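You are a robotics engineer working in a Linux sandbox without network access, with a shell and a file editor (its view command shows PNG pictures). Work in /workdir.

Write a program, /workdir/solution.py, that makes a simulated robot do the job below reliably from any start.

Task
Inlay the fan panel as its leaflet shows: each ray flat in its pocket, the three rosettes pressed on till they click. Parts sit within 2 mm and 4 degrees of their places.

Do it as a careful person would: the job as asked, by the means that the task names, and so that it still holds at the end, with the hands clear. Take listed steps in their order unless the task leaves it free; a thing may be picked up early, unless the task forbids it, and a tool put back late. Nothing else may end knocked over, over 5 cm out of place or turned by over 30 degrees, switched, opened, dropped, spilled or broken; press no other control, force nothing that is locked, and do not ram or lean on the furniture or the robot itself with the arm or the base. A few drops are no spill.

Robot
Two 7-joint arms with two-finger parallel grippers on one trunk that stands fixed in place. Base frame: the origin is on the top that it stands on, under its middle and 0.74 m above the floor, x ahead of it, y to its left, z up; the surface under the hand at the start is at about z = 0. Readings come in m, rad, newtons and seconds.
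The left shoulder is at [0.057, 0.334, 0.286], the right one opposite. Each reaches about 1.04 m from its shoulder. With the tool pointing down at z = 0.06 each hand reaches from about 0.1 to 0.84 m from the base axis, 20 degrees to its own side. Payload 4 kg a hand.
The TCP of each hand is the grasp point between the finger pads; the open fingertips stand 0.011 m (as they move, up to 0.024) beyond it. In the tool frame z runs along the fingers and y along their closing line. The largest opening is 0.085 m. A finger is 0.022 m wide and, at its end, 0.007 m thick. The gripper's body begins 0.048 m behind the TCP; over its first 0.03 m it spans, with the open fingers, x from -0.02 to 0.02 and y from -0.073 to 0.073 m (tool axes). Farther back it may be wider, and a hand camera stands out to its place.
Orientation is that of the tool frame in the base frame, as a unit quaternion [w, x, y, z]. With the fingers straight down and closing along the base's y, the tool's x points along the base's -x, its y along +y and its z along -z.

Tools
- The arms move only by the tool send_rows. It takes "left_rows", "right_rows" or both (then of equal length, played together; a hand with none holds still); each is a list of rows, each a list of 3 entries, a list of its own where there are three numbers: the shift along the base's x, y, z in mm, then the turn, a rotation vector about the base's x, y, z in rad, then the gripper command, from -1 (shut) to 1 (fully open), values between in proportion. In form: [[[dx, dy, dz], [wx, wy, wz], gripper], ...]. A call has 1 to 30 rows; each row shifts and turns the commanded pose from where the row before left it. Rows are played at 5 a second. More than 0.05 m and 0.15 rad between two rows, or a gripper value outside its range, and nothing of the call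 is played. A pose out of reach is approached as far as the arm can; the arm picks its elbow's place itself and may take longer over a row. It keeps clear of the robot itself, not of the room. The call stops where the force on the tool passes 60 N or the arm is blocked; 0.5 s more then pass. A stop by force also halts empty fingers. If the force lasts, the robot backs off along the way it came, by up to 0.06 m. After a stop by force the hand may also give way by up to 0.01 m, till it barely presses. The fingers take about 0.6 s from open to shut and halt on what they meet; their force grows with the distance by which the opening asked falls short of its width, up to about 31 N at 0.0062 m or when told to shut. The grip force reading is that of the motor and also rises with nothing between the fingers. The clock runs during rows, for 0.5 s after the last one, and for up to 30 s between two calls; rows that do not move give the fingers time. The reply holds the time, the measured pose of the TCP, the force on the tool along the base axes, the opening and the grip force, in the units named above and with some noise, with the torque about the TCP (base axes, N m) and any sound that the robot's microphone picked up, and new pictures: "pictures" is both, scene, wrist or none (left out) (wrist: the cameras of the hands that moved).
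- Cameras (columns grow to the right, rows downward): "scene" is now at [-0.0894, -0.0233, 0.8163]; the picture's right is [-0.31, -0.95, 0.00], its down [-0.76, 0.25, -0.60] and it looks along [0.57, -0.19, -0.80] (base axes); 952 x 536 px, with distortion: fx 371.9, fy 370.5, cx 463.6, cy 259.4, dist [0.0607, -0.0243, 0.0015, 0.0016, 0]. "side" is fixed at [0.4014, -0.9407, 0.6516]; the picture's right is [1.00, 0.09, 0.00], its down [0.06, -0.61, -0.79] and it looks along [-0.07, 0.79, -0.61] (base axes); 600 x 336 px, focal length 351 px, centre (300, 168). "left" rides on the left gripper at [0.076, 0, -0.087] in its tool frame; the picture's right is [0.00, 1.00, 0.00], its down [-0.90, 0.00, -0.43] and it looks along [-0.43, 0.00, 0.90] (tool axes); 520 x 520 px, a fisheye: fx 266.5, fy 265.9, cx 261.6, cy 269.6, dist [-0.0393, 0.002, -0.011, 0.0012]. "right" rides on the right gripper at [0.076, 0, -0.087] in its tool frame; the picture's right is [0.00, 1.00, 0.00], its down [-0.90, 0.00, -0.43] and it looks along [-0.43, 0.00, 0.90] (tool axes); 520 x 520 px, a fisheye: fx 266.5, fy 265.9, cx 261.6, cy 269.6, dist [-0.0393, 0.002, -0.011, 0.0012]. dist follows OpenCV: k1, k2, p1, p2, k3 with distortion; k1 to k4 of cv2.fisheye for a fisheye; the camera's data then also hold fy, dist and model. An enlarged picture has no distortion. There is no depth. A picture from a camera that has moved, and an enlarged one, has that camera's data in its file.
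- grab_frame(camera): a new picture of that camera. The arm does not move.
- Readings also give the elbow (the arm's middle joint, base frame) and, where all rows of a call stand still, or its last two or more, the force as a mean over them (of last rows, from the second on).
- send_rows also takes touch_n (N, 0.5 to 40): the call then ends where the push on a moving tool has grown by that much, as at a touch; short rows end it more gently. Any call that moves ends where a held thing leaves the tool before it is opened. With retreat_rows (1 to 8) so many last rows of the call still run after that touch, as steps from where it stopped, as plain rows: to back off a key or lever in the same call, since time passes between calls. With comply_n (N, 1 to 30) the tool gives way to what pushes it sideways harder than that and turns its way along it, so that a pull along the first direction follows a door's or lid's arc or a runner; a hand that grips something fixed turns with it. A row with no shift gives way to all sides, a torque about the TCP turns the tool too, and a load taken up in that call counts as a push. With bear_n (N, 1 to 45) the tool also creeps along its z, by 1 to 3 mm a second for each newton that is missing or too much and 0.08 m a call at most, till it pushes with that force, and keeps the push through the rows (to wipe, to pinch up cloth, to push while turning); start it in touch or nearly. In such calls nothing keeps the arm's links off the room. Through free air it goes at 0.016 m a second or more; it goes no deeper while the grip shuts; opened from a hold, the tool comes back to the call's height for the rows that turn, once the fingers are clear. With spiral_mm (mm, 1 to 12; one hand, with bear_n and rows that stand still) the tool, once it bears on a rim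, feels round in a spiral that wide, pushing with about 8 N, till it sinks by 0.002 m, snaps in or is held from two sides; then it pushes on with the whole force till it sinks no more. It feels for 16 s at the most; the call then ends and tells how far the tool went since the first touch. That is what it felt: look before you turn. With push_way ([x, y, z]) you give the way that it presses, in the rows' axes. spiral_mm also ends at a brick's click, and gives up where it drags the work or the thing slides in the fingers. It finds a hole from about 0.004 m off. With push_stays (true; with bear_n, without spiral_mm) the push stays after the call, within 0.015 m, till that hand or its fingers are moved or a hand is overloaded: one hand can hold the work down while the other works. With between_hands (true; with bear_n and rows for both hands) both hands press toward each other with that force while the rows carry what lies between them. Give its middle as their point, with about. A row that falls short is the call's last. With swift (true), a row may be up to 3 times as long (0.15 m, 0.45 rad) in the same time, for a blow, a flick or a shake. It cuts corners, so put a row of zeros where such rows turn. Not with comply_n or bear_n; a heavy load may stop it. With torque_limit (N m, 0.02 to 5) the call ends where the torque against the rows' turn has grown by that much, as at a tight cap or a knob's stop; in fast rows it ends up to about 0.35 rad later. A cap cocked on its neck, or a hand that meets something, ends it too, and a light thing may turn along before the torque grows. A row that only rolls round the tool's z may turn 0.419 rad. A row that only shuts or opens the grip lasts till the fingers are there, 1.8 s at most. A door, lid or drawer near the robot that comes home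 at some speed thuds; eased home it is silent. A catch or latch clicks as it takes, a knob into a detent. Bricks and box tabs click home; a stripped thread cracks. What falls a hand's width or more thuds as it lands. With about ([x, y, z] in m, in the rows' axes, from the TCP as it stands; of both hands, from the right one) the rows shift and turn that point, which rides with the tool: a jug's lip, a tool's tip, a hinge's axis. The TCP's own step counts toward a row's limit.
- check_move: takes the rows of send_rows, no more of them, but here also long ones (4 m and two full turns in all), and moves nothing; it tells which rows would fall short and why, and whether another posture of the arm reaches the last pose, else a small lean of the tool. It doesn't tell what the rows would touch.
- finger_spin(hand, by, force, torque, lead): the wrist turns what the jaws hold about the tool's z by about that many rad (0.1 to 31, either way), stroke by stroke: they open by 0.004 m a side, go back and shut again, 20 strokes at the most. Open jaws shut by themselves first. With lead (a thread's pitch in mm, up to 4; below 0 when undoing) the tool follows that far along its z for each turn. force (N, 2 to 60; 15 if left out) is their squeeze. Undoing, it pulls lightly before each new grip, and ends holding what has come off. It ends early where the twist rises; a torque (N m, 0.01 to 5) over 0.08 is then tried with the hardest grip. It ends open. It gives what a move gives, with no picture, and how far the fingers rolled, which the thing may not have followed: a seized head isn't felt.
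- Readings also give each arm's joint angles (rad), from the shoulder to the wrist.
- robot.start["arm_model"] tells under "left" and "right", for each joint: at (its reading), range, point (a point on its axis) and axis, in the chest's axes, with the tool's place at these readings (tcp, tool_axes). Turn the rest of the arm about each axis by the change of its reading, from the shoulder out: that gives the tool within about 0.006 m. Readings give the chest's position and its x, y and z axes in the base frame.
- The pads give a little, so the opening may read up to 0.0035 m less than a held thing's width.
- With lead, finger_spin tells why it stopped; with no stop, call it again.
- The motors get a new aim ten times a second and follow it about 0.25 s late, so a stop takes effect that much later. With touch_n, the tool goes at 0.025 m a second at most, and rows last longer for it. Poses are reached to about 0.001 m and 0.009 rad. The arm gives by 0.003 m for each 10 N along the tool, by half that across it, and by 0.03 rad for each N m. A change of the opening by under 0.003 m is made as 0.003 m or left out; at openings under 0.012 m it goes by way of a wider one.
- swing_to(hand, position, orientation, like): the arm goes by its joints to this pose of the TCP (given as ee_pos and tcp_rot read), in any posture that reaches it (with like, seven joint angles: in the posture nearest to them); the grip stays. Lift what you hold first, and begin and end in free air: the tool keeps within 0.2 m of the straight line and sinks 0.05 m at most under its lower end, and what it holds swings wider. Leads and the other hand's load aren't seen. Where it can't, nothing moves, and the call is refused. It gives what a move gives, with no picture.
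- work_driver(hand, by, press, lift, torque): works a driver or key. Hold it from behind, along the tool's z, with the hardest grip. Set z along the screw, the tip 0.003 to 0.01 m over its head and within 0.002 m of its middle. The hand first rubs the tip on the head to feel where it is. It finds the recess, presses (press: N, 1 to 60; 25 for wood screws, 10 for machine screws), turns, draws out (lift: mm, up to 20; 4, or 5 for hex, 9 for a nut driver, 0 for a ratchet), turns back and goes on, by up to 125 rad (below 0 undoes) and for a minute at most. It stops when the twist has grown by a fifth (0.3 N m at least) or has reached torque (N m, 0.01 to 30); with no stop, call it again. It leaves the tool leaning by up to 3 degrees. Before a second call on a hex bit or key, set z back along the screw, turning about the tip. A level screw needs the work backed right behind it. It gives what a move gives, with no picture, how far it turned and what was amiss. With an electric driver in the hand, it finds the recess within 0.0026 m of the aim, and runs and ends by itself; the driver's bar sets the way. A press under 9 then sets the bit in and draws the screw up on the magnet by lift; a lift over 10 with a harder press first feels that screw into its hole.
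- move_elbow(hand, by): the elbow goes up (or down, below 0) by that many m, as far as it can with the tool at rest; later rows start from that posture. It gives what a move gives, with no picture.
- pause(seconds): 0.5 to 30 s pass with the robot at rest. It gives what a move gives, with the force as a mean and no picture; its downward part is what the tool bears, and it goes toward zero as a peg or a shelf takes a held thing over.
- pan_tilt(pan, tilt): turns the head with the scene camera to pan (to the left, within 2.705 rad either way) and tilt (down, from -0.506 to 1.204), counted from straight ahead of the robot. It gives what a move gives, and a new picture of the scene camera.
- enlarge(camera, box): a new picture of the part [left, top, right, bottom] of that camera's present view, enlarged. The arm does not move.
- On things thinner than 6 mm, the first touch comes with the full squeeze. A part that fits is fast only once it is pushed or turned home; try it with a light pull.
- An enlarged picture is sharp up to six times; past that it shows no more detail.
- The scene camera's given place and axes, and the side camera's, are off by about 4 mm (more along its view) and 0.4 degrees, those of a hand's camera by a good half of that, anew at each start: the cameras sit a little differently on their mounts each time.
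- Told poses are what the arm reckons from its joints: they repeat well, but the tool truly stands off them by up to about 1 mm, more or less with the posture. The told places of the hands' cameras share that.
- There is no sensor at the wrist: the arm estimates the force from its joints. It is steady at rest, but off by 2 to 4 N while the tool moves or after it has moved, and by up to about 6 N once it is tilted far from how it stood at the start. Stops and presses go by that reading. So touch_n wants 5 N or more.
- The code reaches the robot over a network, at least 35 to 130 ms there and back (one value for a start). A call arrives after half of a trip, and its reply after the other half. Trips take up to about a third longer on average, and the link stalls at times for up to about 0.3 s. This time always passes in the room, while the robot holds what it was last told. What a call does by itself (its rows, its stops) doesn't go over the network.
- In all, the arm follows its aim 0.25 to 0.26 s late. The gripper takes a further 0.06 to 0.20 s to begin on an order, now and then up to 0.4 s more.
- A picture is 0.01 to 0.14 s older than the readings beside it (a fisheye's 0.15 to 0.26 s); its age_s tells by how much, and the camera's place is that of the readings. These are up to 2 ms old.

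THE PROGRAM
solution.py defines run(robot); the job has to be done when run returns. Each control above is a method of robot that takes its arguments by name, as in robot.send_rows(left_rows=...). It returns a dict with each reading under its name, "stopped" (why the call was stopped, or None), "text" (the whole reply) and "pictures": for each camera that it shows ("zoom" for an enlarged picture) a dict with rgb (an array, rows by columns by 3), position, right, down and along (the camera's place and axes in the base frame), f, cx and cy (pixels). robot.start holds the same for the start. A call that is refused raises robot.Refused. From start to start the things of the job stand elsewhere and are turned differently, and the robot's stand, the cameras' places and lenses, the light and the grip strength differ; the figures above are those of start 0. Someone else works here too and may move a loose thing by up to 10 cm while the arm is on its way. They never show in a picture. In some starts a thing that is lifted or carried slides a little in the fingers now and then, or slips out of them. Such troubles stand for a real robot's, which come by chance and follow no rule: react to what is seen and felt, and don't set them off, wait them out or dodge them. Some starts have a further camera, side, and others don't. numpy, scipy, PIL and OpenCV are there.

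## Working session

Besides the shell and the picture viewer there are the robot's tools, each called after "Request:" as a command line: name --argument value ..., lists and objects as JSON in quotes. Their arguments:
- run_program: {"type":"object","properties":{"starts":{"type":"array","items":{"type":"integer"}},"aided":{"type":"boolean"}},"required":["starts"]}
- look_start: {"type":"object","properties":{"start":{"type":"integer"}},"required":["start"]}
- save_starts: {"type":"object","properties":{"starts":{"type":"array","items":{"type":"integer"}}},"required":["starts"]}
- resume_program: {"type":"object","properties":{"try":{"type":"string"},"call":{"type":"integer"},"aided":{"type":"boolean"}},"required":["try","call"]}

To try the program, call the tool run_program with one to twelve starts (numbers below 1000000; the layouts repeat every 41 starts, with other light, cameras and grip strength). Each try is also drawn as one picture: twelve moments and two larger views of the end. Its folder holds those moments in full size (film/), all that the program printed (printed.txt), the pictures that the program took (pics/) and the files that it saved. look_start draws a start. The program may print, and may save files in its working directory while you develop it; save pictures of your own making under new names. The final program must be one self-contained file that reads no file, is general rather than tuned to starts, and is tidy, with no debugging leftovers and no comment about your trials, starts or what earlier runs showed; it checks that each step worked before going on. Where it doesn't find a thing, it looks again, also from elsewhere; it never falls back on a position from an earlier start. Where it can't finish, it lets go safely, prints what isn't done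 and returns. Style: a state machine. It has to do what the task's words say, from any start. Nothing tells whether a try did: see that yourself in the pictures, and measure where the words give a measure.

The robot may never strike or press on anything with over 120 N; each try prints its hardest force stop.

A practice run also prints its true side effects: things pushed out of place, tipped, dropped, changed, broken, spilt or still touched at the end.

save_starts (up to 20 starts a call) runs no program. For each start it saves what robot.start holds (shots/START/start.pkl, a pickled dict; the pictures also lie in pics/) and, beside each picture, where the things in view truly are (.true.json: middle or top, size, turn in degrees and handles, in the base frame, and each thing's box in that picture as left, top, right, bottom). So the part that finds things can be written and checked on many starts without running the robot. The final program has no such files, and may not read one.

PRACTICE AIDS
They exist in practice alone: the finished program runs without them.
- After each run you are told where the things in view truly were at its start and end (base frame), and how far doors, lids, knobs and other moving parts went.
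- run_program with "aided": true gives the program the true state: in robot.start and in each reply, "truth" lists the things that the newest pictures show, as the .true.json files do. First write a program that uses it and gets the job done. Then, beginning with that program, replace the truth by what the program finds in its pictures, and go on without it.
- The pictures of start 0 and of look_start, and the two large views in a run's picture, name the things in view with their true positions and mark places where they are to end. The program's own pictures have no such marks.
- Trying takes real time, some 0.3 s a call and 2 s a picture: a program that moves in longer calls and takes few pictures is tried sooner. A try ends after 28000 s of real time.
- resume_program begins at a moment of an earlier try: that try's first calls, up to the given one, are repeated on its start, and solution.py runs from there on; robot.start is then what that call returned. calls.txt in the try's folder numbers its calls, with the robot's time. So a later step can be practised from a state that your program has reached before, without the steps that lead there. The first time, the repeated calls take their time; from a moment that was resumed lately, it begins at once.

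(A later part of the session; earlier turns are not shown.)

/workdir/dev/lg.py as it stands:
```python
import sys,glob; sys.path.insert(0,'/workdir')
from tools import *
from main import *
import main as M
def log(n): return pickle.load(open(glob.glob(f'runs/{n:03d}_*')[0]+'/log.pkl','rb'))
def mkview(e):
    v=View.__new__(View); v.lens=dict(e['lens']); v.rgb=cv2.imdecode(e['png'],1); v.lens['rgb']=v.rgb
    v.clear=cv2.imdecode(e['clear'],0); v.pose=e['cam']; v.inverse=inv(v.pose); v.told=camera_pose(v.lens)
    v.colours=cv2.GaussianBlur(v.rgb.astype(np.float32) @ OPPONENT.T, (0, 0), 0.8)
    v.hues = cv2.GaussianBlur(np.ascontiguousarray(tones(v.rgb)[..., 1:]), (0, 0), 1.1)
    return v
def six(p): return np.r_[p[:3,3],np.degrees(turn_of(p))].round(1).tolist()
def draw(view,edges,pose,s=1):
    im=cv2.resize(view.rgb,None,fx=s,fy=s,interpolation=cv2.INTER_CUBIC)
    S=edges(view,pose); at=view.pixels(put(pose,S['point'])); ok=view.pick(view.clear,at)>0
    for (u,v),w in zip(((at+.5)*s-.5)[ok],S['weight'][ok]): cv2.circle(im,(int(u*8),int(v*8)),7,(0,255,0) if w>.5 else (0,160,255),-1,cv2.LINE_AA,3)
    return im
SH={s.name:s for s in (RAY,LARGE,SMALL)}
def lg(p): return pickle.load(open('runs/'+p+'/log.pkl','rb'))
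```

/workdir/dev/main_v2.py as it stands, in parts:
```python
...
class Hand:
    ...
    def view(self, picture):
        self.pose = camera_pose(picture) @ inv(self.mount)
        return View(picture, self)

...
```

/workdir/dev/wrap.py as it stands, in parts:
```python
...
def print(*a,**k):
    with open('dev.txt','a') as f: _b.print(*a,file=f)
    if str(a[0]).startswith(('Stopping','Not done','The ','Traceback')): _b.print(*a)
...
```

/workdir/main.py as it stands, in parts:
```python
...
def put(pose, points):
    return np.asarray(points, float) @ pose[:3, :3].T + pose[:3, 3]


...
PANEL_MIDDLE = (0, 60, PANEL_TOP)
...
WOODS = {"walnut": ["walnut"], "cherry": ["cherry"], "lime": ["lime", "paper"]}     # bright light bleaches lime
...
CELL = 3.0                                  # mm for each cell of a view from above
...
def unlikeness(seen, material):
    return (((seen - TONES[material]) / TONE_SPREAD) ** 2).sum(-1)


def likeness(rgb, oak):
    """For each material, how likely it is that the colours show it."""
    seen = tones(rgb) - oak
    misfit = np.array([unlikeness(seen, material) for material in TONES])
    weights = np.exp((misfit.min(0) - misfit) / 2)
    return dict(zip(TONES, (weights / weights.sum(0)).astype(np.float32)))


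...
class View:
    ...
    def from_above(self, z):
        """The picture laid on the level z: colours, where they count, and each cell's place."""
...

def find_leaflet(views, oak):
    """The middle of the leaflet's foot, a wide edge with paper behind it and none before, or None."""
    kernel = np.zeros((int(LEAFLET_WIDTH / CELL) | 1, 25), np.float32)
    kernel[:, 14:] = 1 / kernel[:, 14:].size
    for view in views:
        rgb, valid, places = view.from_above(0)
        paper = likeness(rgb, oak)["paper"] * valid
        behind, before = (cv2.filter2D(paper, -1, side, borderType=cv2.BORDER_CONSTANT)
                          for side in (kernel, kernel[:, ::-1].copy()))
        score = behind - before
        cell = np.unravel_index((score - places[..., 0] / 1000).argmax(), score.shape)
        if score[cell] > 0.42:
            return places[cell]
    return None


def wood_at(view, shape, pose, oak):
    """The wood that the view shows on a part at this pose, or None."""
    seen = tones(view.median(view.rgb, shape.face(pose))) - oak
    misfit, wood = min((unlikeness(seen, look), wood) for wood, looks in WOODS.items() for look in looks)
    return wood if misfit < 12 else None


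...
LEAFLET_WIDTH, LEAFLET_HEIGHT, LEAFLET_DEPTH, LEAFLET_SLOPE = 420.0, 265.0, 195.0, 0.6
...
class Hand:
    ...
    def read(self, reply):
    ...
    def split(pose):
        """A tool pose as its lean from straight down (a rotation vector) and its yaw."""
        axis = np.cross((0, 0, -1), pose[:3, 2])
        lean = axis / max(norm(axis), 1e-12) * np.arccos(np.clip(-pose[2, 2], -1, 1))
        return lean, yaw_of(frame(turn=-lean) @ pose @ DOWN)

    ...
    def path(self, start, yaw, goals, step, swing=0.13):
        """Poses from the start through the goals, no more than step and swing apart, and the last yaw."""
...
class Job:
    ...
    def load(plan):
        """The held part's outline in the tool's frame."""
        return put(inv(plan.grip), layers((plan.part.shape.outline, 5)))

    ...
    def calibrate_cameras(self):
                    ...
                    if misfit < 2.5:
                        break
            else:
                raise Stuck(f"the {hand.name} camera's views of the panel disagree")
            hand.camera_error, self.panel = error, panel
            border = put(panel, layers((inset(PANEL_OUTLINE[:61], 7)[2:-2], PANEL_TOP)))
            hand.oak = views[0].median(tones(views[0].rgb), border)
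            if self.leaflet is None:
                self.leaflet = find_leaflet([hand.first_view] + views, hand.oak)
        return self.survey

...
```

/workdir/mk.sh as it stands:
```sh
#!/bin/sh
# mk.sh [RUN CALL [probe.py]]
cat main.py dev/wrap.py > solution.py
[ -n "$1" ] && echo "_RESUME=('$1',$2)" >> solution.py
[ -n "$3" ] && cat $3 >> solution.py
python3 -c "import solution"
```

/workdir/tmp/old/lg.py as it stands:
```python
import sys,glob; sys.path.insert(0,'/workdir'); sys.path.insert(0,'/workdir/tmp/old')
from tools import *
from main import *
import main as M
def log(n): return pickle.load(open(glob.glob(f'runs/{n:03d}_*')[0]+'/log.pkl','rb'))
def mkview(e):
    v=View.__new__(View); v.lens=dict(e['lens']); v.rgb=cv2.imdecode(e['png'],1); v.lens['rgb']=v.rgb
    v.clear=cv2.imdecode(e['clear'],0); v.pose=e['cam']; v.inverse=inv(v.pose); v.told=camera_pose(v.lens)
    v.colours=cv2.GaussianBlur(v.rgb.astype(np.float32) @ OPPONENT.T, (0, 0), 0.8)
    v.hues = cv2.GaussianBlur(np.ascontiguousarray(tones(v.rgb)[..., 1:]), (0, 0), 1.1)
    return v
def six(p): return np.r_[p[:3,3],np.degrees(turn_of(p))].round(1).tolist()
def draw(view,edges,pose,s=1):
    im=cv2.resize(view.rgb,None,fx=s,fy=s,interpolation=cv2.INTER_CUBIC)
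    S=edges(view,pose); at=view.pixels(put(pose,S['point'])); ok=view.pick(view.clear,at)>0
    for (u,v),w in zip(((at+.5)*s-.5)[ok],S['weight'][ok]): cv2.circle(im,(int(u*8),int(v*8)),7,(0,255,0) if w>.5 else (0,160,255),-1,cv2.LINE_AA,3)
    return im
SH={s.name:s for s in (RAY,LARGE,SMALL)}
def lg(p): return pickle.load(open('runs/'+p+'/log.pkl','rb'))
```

View /workdir/v.png

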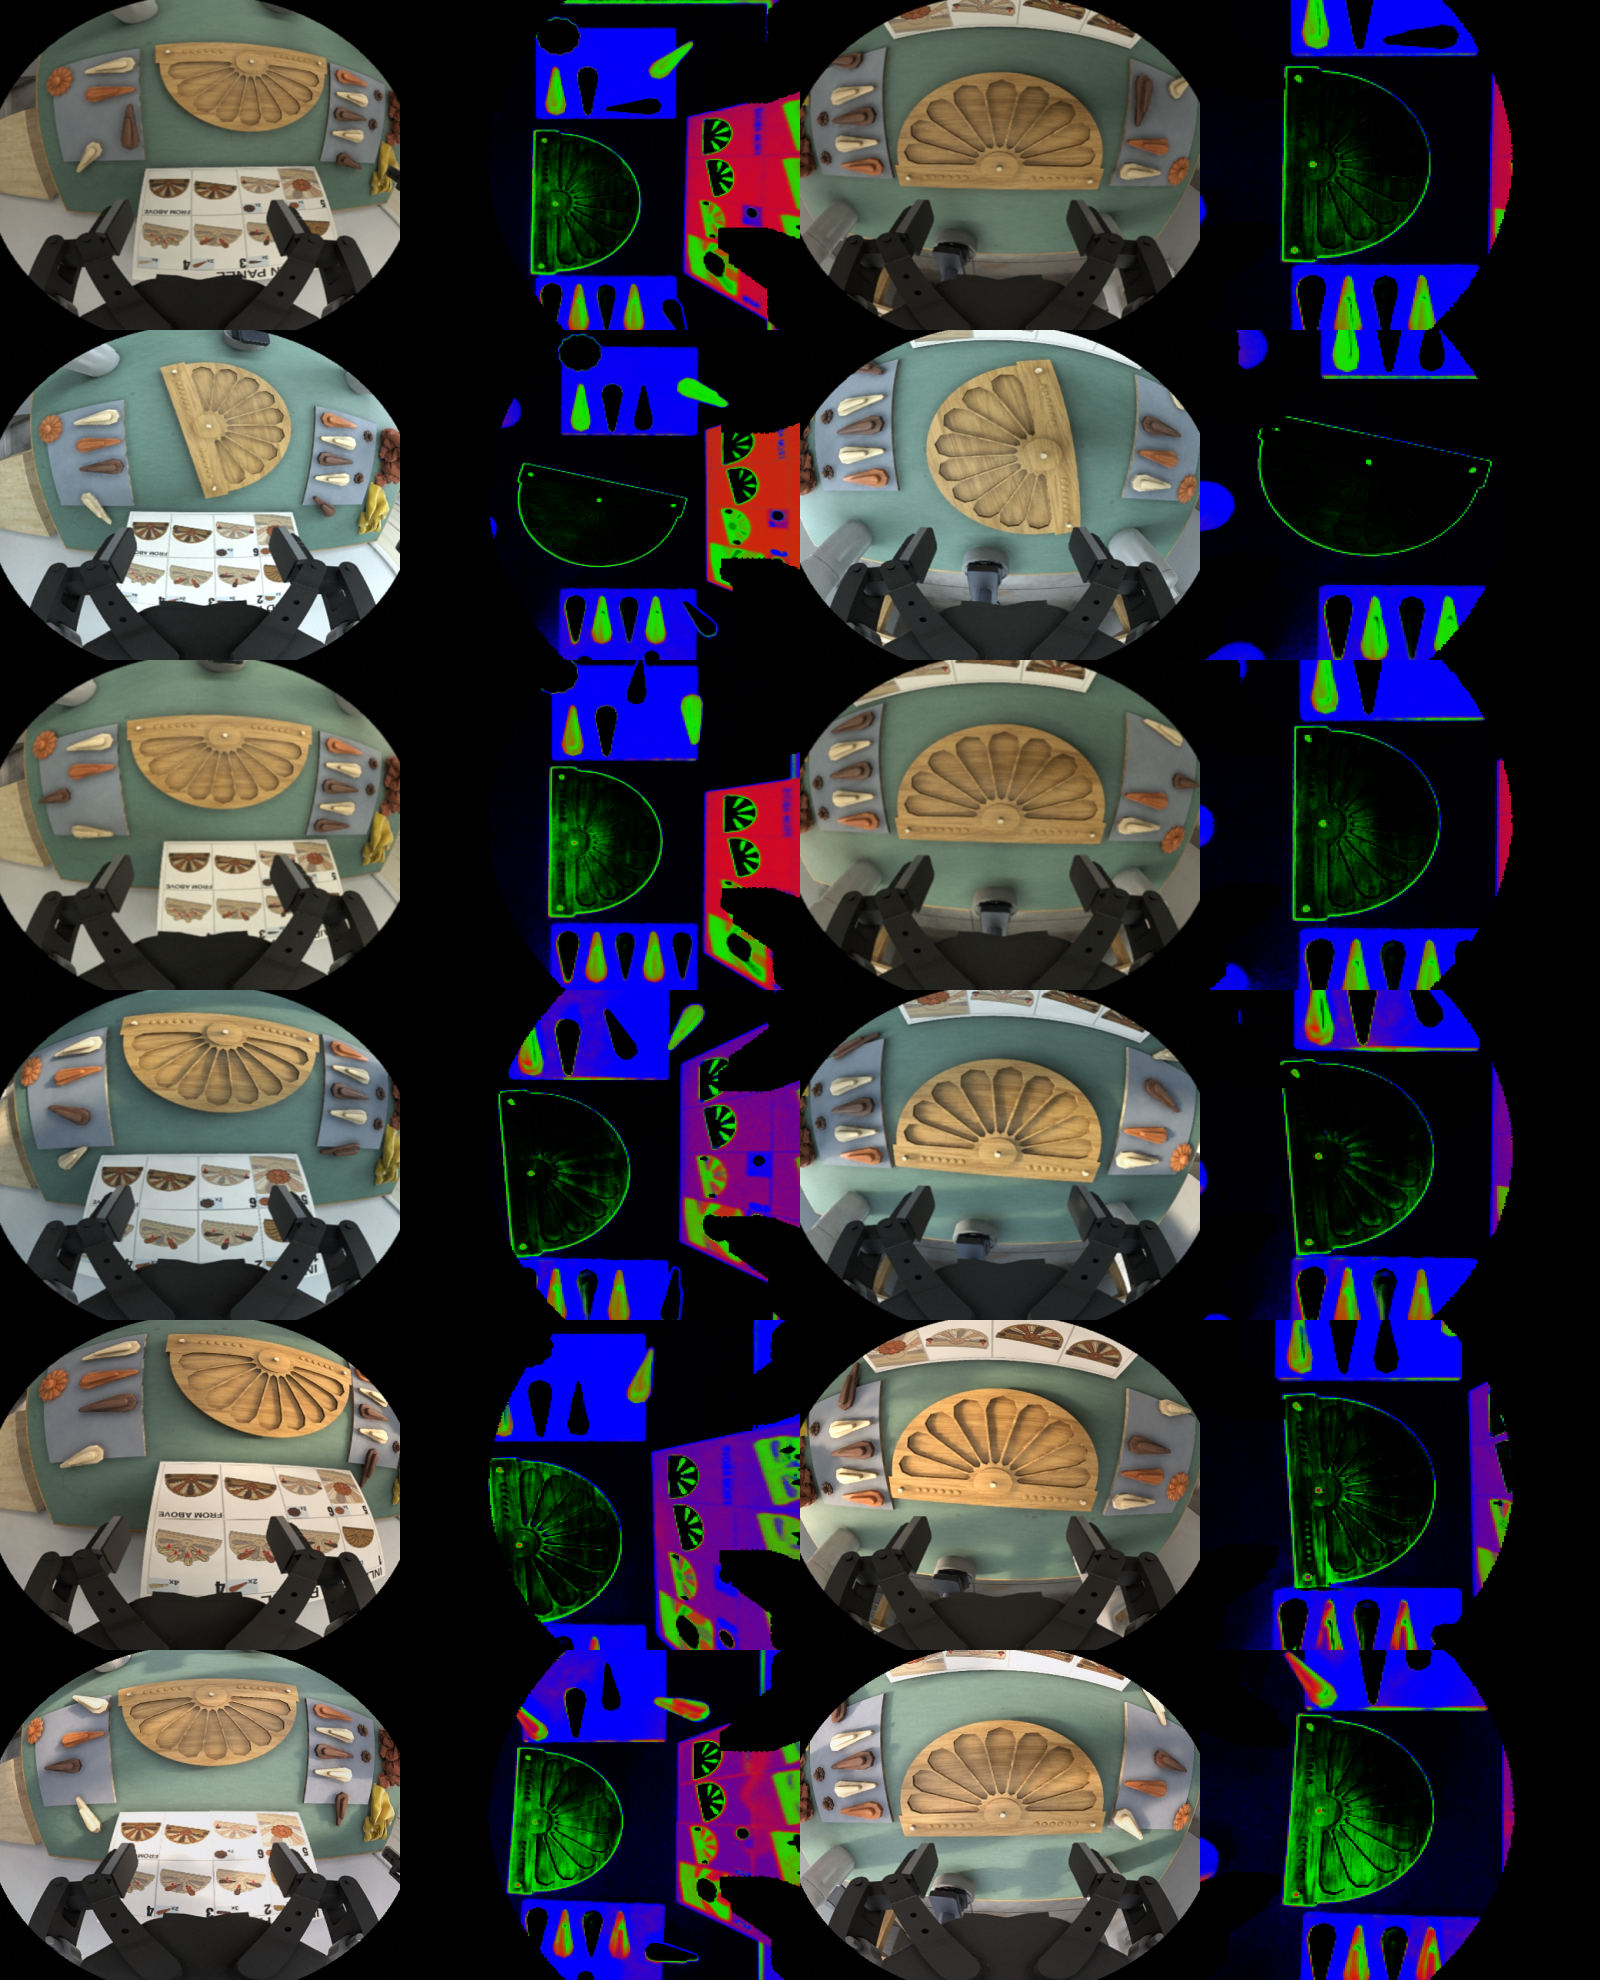

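```bash
cd /workdir && cat > /tmp/l2.py <<'E'
import sys; sys.path.insert(0,'/workdir/dev')
from lg import *
S=pickle.load(open('tmp/leaf.pkl','rb'))
def foot(view,oak,panel_x):
    kernel = np.zeros((int(LEAFLET_WIDTH / CELL) | 1, 19), np.float32)
    kernel[:, 11:] = 1 / kernel[:, 11:].size
    rgb, valid, places = view.from_above(0)
    looks=likeness(rgb,oak)
    pale = (looks['paper']+looks['lime']+looks['board']) * valid
    behind, before = (cv2.filter2D(pale, -1, side, borderType=cv2.BORDER_CONSTANT) for side in (kernel, kernel[:, ::-1].copy()))
    score = (behind - before)*(places[...,0]>panel_x)
    cell = np.unravel_index((score - places[..., 0] / 1000).argmax(), score.shape)
    return score[cell],places[cell]
for run,c,es in S:
    out=[]
    for e in es[:7]:
        s,p=foot(mkview(e),e['oak'],330); out.append(f'{s:.2f}({p[0]-c[0]+100:4.0f},{p[1]-c[1]:4.0f})')
    print(run[:3],run[9:].rjust(3),*out)
E
python3 /tmp/l2.py
```

```text
039  10 0.98(  -2,  -2) 0.00(-707,-321) 0.00(-572,-318) 0.00(-581,-344) 0.00(-706,-372) 0.00(-570,-228) 0.00(-579,-349)
039  11 0.83(   1,   5) 0.71(   4, -11) 0.00(-513,-294) 0.00(-522,-320) 0.70(   5, -11) 0.00(-511,-211) 0.00(-519,-331)
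039  14 0.97(   7,   5) 0.76(   8,   2) 0.59(   8, -16) 0.67(  -0,   4) 0.77(   2,   3) 0.51(   1,   9) 0.61(   2,   4)
039  15 0.73(  -4,  11) 0.78(  -2,   4) 0.56(  -1,  -2) 0.53(  -0,   1) 0.76(   2,  -0) 0.52(   1,   9) 0.60(   1, -28)
039  16 0.97(  -1,  -3) 0.76(   0,  -5) 0.00(-495,-325) 0.00(-507,-351) 0.76(   2,  -5) 0.55(   6,  10) 0.00(-503,-356)
039  17 0.97(   1,  -1) 0.81(  -1,  -1) 0.57(   0,  -7) 0.87(  -5,  -2) 0.79(   3,   3) 0.59(  -0,  11) 0.82(  -4,   2)
040  14 0.97(   7,   5) 0.77(   7,  -2) 0.59(   9, -16) 0.68(  -1,   3) 0.77(   3,   2) 0.52(   3,   8) 0.62(   1,   4)
040  16 0.97(  -1,  -3) 0.75(   1,  -5) 0.00(-496,-325) 0.00(-506,-351) 0.76(   2,  -6) 0.56(   6,  10) 0.00(-504,-358)
040  19 0.97(  -0,   2) 0.85(  -1,   3) 0.60(   3,  -4) 0.95(  -0,  -2) 0.85(  -4,   1) 0.59(   0,   6) 0.94(  -3,   7)
040  21 0.98(  -1,  -6) 0.76(  -5,  -5) 0.51(  -1,  -8) 0.00(-509,-349) 0.75(   1,  -4) 0.55(   3,   8) 0.00(-504,-355)
040  22 0.97(   1,  -3) 0.84(   1,   1) 0.61(  -1,  -3) 0.91(   4,   2) 0.86(  -4,  -7) 0.55(   2,   2) 0.90(   2,   8)
040  23 0.98(   4,   6) 0.74(   5,  -1) 0.68(  10,-135) 0.00(-510,-279) 0.75(   3,   3) 0.00(-502,-167) 0.00(-512,-287)
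041  24 0.98(   2,   1) 0.73(  -1,  -1) 0.00(-522,-276) 0.00(-532,-301) 0.67(  -5,   0) 0.00(-524,-187) 0.00(-531,-306)
041  25 0.96(   2,  13) 0.78(  -2,   4) 0.66(   9,-128) 0.76(   5,  38) 0.78(   3,   6) 0.00(-473,-178) 0.78(   4,  41)
041  26 0.95(   0,  -3) 0.75(   1,  -5) 0.52(  -1,  -8) 0.00(-509,-348) 0.75(  -1,   5) 0.55(  -5,   8) 0.00(-509,-352)
041  27 0.98(  -1,  -2) 0.82(  -4,  -2) 0.61(  -3, -12) 0.84(  -4,  -1) 0.80(   0,   1) 0.56(   2,  12) 0.79(  -0,   4)
041  28 0.85(   1,  -4) 0.75(   2,   2) 0.63(   7, -17) 0.66(   3,  44) 0.75(   7,   7) 0.00(-483,-186) 0.61(   5,  40)
041  29 0.97(  -0,   8) -0.00(-664,-274) 0.00(-528,-271) 0.00(-538,-296) -0.00(-661,-327) 0.00(-525,-183) 0.00(-536,-304)
041  30 0.97(   3,   6) 0.75(   3,   6) 0.00(-502,-321) 0.00(-510,-347) 0.74(  -2,   6) 0.56(  -1,   9) 0.00(-508,-353)
041  31 0.95(  -2,  -7) 0.86(  -0,  -8) 0.58(  -2,  -8) 0.94(   7,  -8) 0.87(  10, -12) 0.63(  15, 152) 0.98(   5,  -5)
042  32 0.95(   3,  -6) 0.74(   1,  -1) 0.00(-504,-340) 0.00(-514,-365) 0.75(  -2,   0) 0.58(   1,  11) 0.00(-514,-367)
042  33 0.96(  -1,  -1) 0.95(  -1,  -3) 0.63(   8,  -9) 0.96(   5,  -1) 0.96(   2,  -4) 0.66(  10, 144) 0.96(   2,  -0)
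042  35 0.95(   5, -10) 0.84(   4, -11) 0.50(   4, -11) 0.89(   7, -32) 0.87(  -0, -10) 0.73(   3, 104) 0.92(   2, -11)
042  36 0.97(   4,  -0) 0.82(   2,  -2) 0.59(  -2,  -5) 0.93(  -3,  -0) 0.80(   2,  -6) 0.57(   7,  13) 0.81(   5,   7)
042  37 0.95(  -1,   9) 0.80(   1,   5) 0.57(   6,  -7) 0.83(   3,   3) 0.82(  -1,   5) 0.58(  -3,   7) 0.90(  -3,   7)
042  39 0.98(   1,  -7) 0.78(  -1,  -7) 0.55(   1, -13) 0.57(   0, -11) 0.77(   3,  -8) 0.53(   3,   6) 0.62(  -0, -16)
042  40 0.97(   1,  -4) 0.93(   1,  -1) 0.63(  -3, -10) 0.98(  -2,   6) 0.91(   2,  -3) 0.63(   3,   6) 0.98(   2,  -2)
042  42 0.98(  -2,   7) 0.86(  -2,   6) 0.59(   6,  -1) 0.93(   5,   0) 0.87(  -1,   5) 0.60(  -2,  10) 0.97(   2,   7)
045 100 0.89(   1,  -8) 0.70(   1,  -7) 0.00(-488,-398) 0.00(-498,-423) 0.68(   5, -14) 0.63(   7,  96) 0.63(   2, -82)
045 101 0.95(  -1,  -4) 0.85(  -2,  -3) 0.60(  -5,  -6) 0.94(  -1,  -0) 0.83(   3,  -1) 0.59(   2,   8) 0.93(   2,   6)
045 102 0.97(   1,  -4) 0.75(   5,  -5) 0.00(-498,-334) 0.00(-507,-358) 0.75(   5,  -6) 0.57(   4,   9) 0.00(-506,-366)
045 103 0.97(   2,  -4) 0.76(  -2,  -6) 0.53(  -6,  -8) 0.65(  -4, -10) 0.75(   0,  -5) 0.55(   2,   9) 0.54(  -5, -11)
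045 104 0.98(  -0,  -1) 0.84(  -2,  -1) 0.61(   2,  -3) 0.92(   3,  -4) 0.85(   1,  -1) 0.57(   0,   5) 0.93(   2,  10)
045 105 0.97(   1,   8) 0.73(   3,  -2) 0.66(   8,-133) 0.00(-511,-275) 0.74(   1,   3) 0.00(-503,-165) 0.00(-512,-286)
045 106 0.98(  -0,  -1) -0.00(-661,-279) 0.00(-525,-276) 0.00(-534,-302) -0.00(-661,-329) 0.00(-525,-187) 0.00(-533,-307)
045 107 0.96(   4,   9) 0.81(  -3,  -0) 0.67(   9,-129) 0.83(   1,  38) 0.79(  -0,   8) 0.00(-473,-179) 0.80(   1,  37)
045 108 0.84(  -0,   6) 0.75(   1,  -2) 0.52(  -1,  -7) 0.52(  -4,  35) 0.75(  -1,   2) 0.55(   2,   7) 0.00(-509,-351)
045 109 0.80(  -3,  15) 0.80(  -2,   2) 0.58(   1, -12) 0.69(   1, -13) 0.78(   3,   4) 0.55(   4,  14) 0.78(  -0,   6)
045 110 0.97(   6,  10) 0.76(   4,   6) 0.63(   8, -15) 0.68(   1,  44) 0.75(   7,   7) 0.00(-485,-185) 0.64(   3,  39)
045 111 0.97(  -2,  11) -0.00(-668,-274) 0.00(-532,-271) 0.00(-541,-297) -0.00(-663,-327) 0.00(-527,-182) 0.00(-536,-303)
047 112 0.96(   2,   2) 0.74(  -1,  -1) 0.51(   5, -12) 0.00(-508,-347) 0.73(   2,   9) 0.56(   2,  13) 0.00(-510,-351)
047 113 0.94(   2,  -9) 0.85(   1, -14) 0.58(  -0, -13) 0.94(   5, -12) 0.86(   3,  -3) 0.62(   5, 147) 0.96(   5,  -8)
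047 114 0.87(  -0,   2) 0.68(   0,   1) 0.00(-505,-314) 0.00(-515,-339) 0.68(   3,  -0) 0.00(-503,-226) 0.00(-513,-347)
047 115 0.98(   9,  -1) 0.97(   5,  -2) 0.66(   5,-145) 0.98(  -2,  -0) 0.97(   1,  -4) 0.66(   8, 142) 0.98(   2,   2)
047 116 0.96(  -1,  -7) 0.80(  -0,  -8) 0.55(   2, -10) 0.71(   3, -14) 0.78(   3,  -8) 0.57(   5,   9) 0.78(   1, -14)
047 117 0.96(   3,  -7) 0.95(   3,  -7) 0.86(   2,  -8) 0.49(   0,  -8) 0.89(   6, -34) 0.87(   1,  -9) 0.75(   7, 100)
047 118 0.97(   8,  -5) 0.81(   6,  -7) 0.59(   3, -14) 0.91(  -1, -10) 0.82(   3,  -4) 0.59(   5,  10) 0.85(   3,   4)
047 119 0.96(  -2,   8) 0.82(   0,   7) 0.57(   3,  -5) 0.86(   1,   7) 0.81(  -0,   7) 0.56(  -3,   7) 0.90(  -3,   9)
047 120 0.91(   3,  -7) 0.70(   0,  -2) 0.00(-490,-374) 0.53(   4, -72) 0.69(   4,  -4) 0.61(   7, 125) 0.63(   2, -67)
047 121 0.97(   4,  -6) 0.77(   3,  -8) 0.57(   5, -18) 0.69(  -1, -19) 0.77(   0,  -6) 0.54(  -1,   2) 0.62(   0, -28)
047 122 0.98(   1,  -0) 0.95(  -1,   1) 0.62(   1,  -8) 0.98(   3,  -1) 0.92(   2,   2) 0.65(   3,  11) 0.98(  -0,  -3)
047 124 0.98(  -0,   8) 0.87(   0,   4) 0.62(   3,  -8) 0.97(   1,   0) 0.86(   3,   3) 0.60(  -2,  11) 0.97(  -2,   5)
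```

```bash
cd /workdir && python3 - <<'E'
s=open('main.py').read()
a=s.index('def find_leaflet('); b=s.index('def wood_at(')
s=s[:a]+'''def find_leaflet(views, oak, panel):
    """The middle of the leaflet's foot, a wide edge beyond the panel that is pale on its far side, or None."""
    kernel = np.zeros((int(LEAFLET_WIDTH / CELL) | 1, 19), np.float32)
    kernel[:, 11:] = 1 / kernel[:, 11:].size
    best, foot = 0.6, None
    for view in views:
        rgb, valid, places = view.from_above(0)
        masks = likeness(rgb, oak)
        pale = (masks["paper"] + masks["lime"] + masks["board"]) * valid
        behind, before = (cv2.filter2D(pale, -1, side, borderType=cv2.BORDER_CONSTANT)
                          for side in (kernel, kernel[:, ::-1].copy()))
        score = (behind - before) * (places[..., 0] > put(panel, PANEL_MIDDLE)[0])
        cell = np.unravel_index((score - places[..., 0] / 1000).argmax(), score.shape)
        if score[cell] > best:
            best, foot = score[cell], places[cell]
    return foot


'''+s[b:]
s=s.replace("find_leaflet([hand.first_view] + views, hand.oak)","find_leaflet([hand.first_view] + views, hand.oak, panel)")
open('main.py','w').write(s)
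E
awk 'length>120' main.py; ./mk.sh
cat > /tmp/t.py <<'E'
import re,glob,numpy as np
T={}
for f in glob.glob('/workdir/runs/0[34]*/dev.txt'):
    for w,t in re.findall(r'tone (\w+) \[([^\]]*)\]',open(f).read()): T.setdefault(w,[]).append(list(map(float,t.split())))
import sys; sys.path.insert(0,'/workdir')
from main import *
for w,t in T.items():
    t=np.array(t); print(w,len(t),t.mean(0).round(2),t.std(0).round(2),t.min(0),t.max(0))
    if w in WOODS: u=np.min([unlikeness(t,l) for l in WOODS[w]],0); print('   own misfit pct',np.percentile(u,[50,95,99,100]).round(1))
    else: print(t[:20])
E
python3 /tmp/t.py; grep -h "amiss" runs/04[5-7]*/dev.txt | awk '{print $2,$3,$NF}' | sort -k3 -g | tail -8
```

```text
walnut 340 [-0.68  0.04 -0.28] [0.14 0.02 0.03] [-1.16 -0.05 -0.42] [-0.32  0.13 -0.19]
   own misfit pct [0.3 1.4 2.6 3.3]
cherry 195 [-0.34  0.26 -0.01] [0.12 0.03 0.05] [-0.77  0.18 -0.14] [-0.    0.33  0.1 ]
   own misfit pct [0.5 1.7 2.6 3.1]
lime 266 [ 0.21 -0.12 -0.22] [0.13 0.02 0.03] [-0.3  -0.21 -0.37] [ 0.55 -0.05 -0.08]
   own misfit pct [0.2 0.7 1.6 5.5]
False walnut -2.2
False walnut -1.8
False walnut -1.8
False walnut -1.4
False walnut -1.4
False walnut -1.3
False walnut 0.7
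False walnut 1.0
```

```bash
cd /workdir && cat mk.sh && ./mk.sh && wc -l main.py solution.py && python3 -m py_compile solution.py && ls runs | tail -3
```

```text
#!/bin/sh
# mk.sh [RUN CALL [probe.py]]
cat main.py dev/wrap.py > solution.py
[ -n "$1" ] && echo "_RESUME=('$1',$2)" >> solution.py
[ -n "$3" ] && cat $3 >> solution.py
python3 -c "import solution"
  1494 main.py
  1624 solution.py
  3118 total
047_start121
047_start122
047_start124
```

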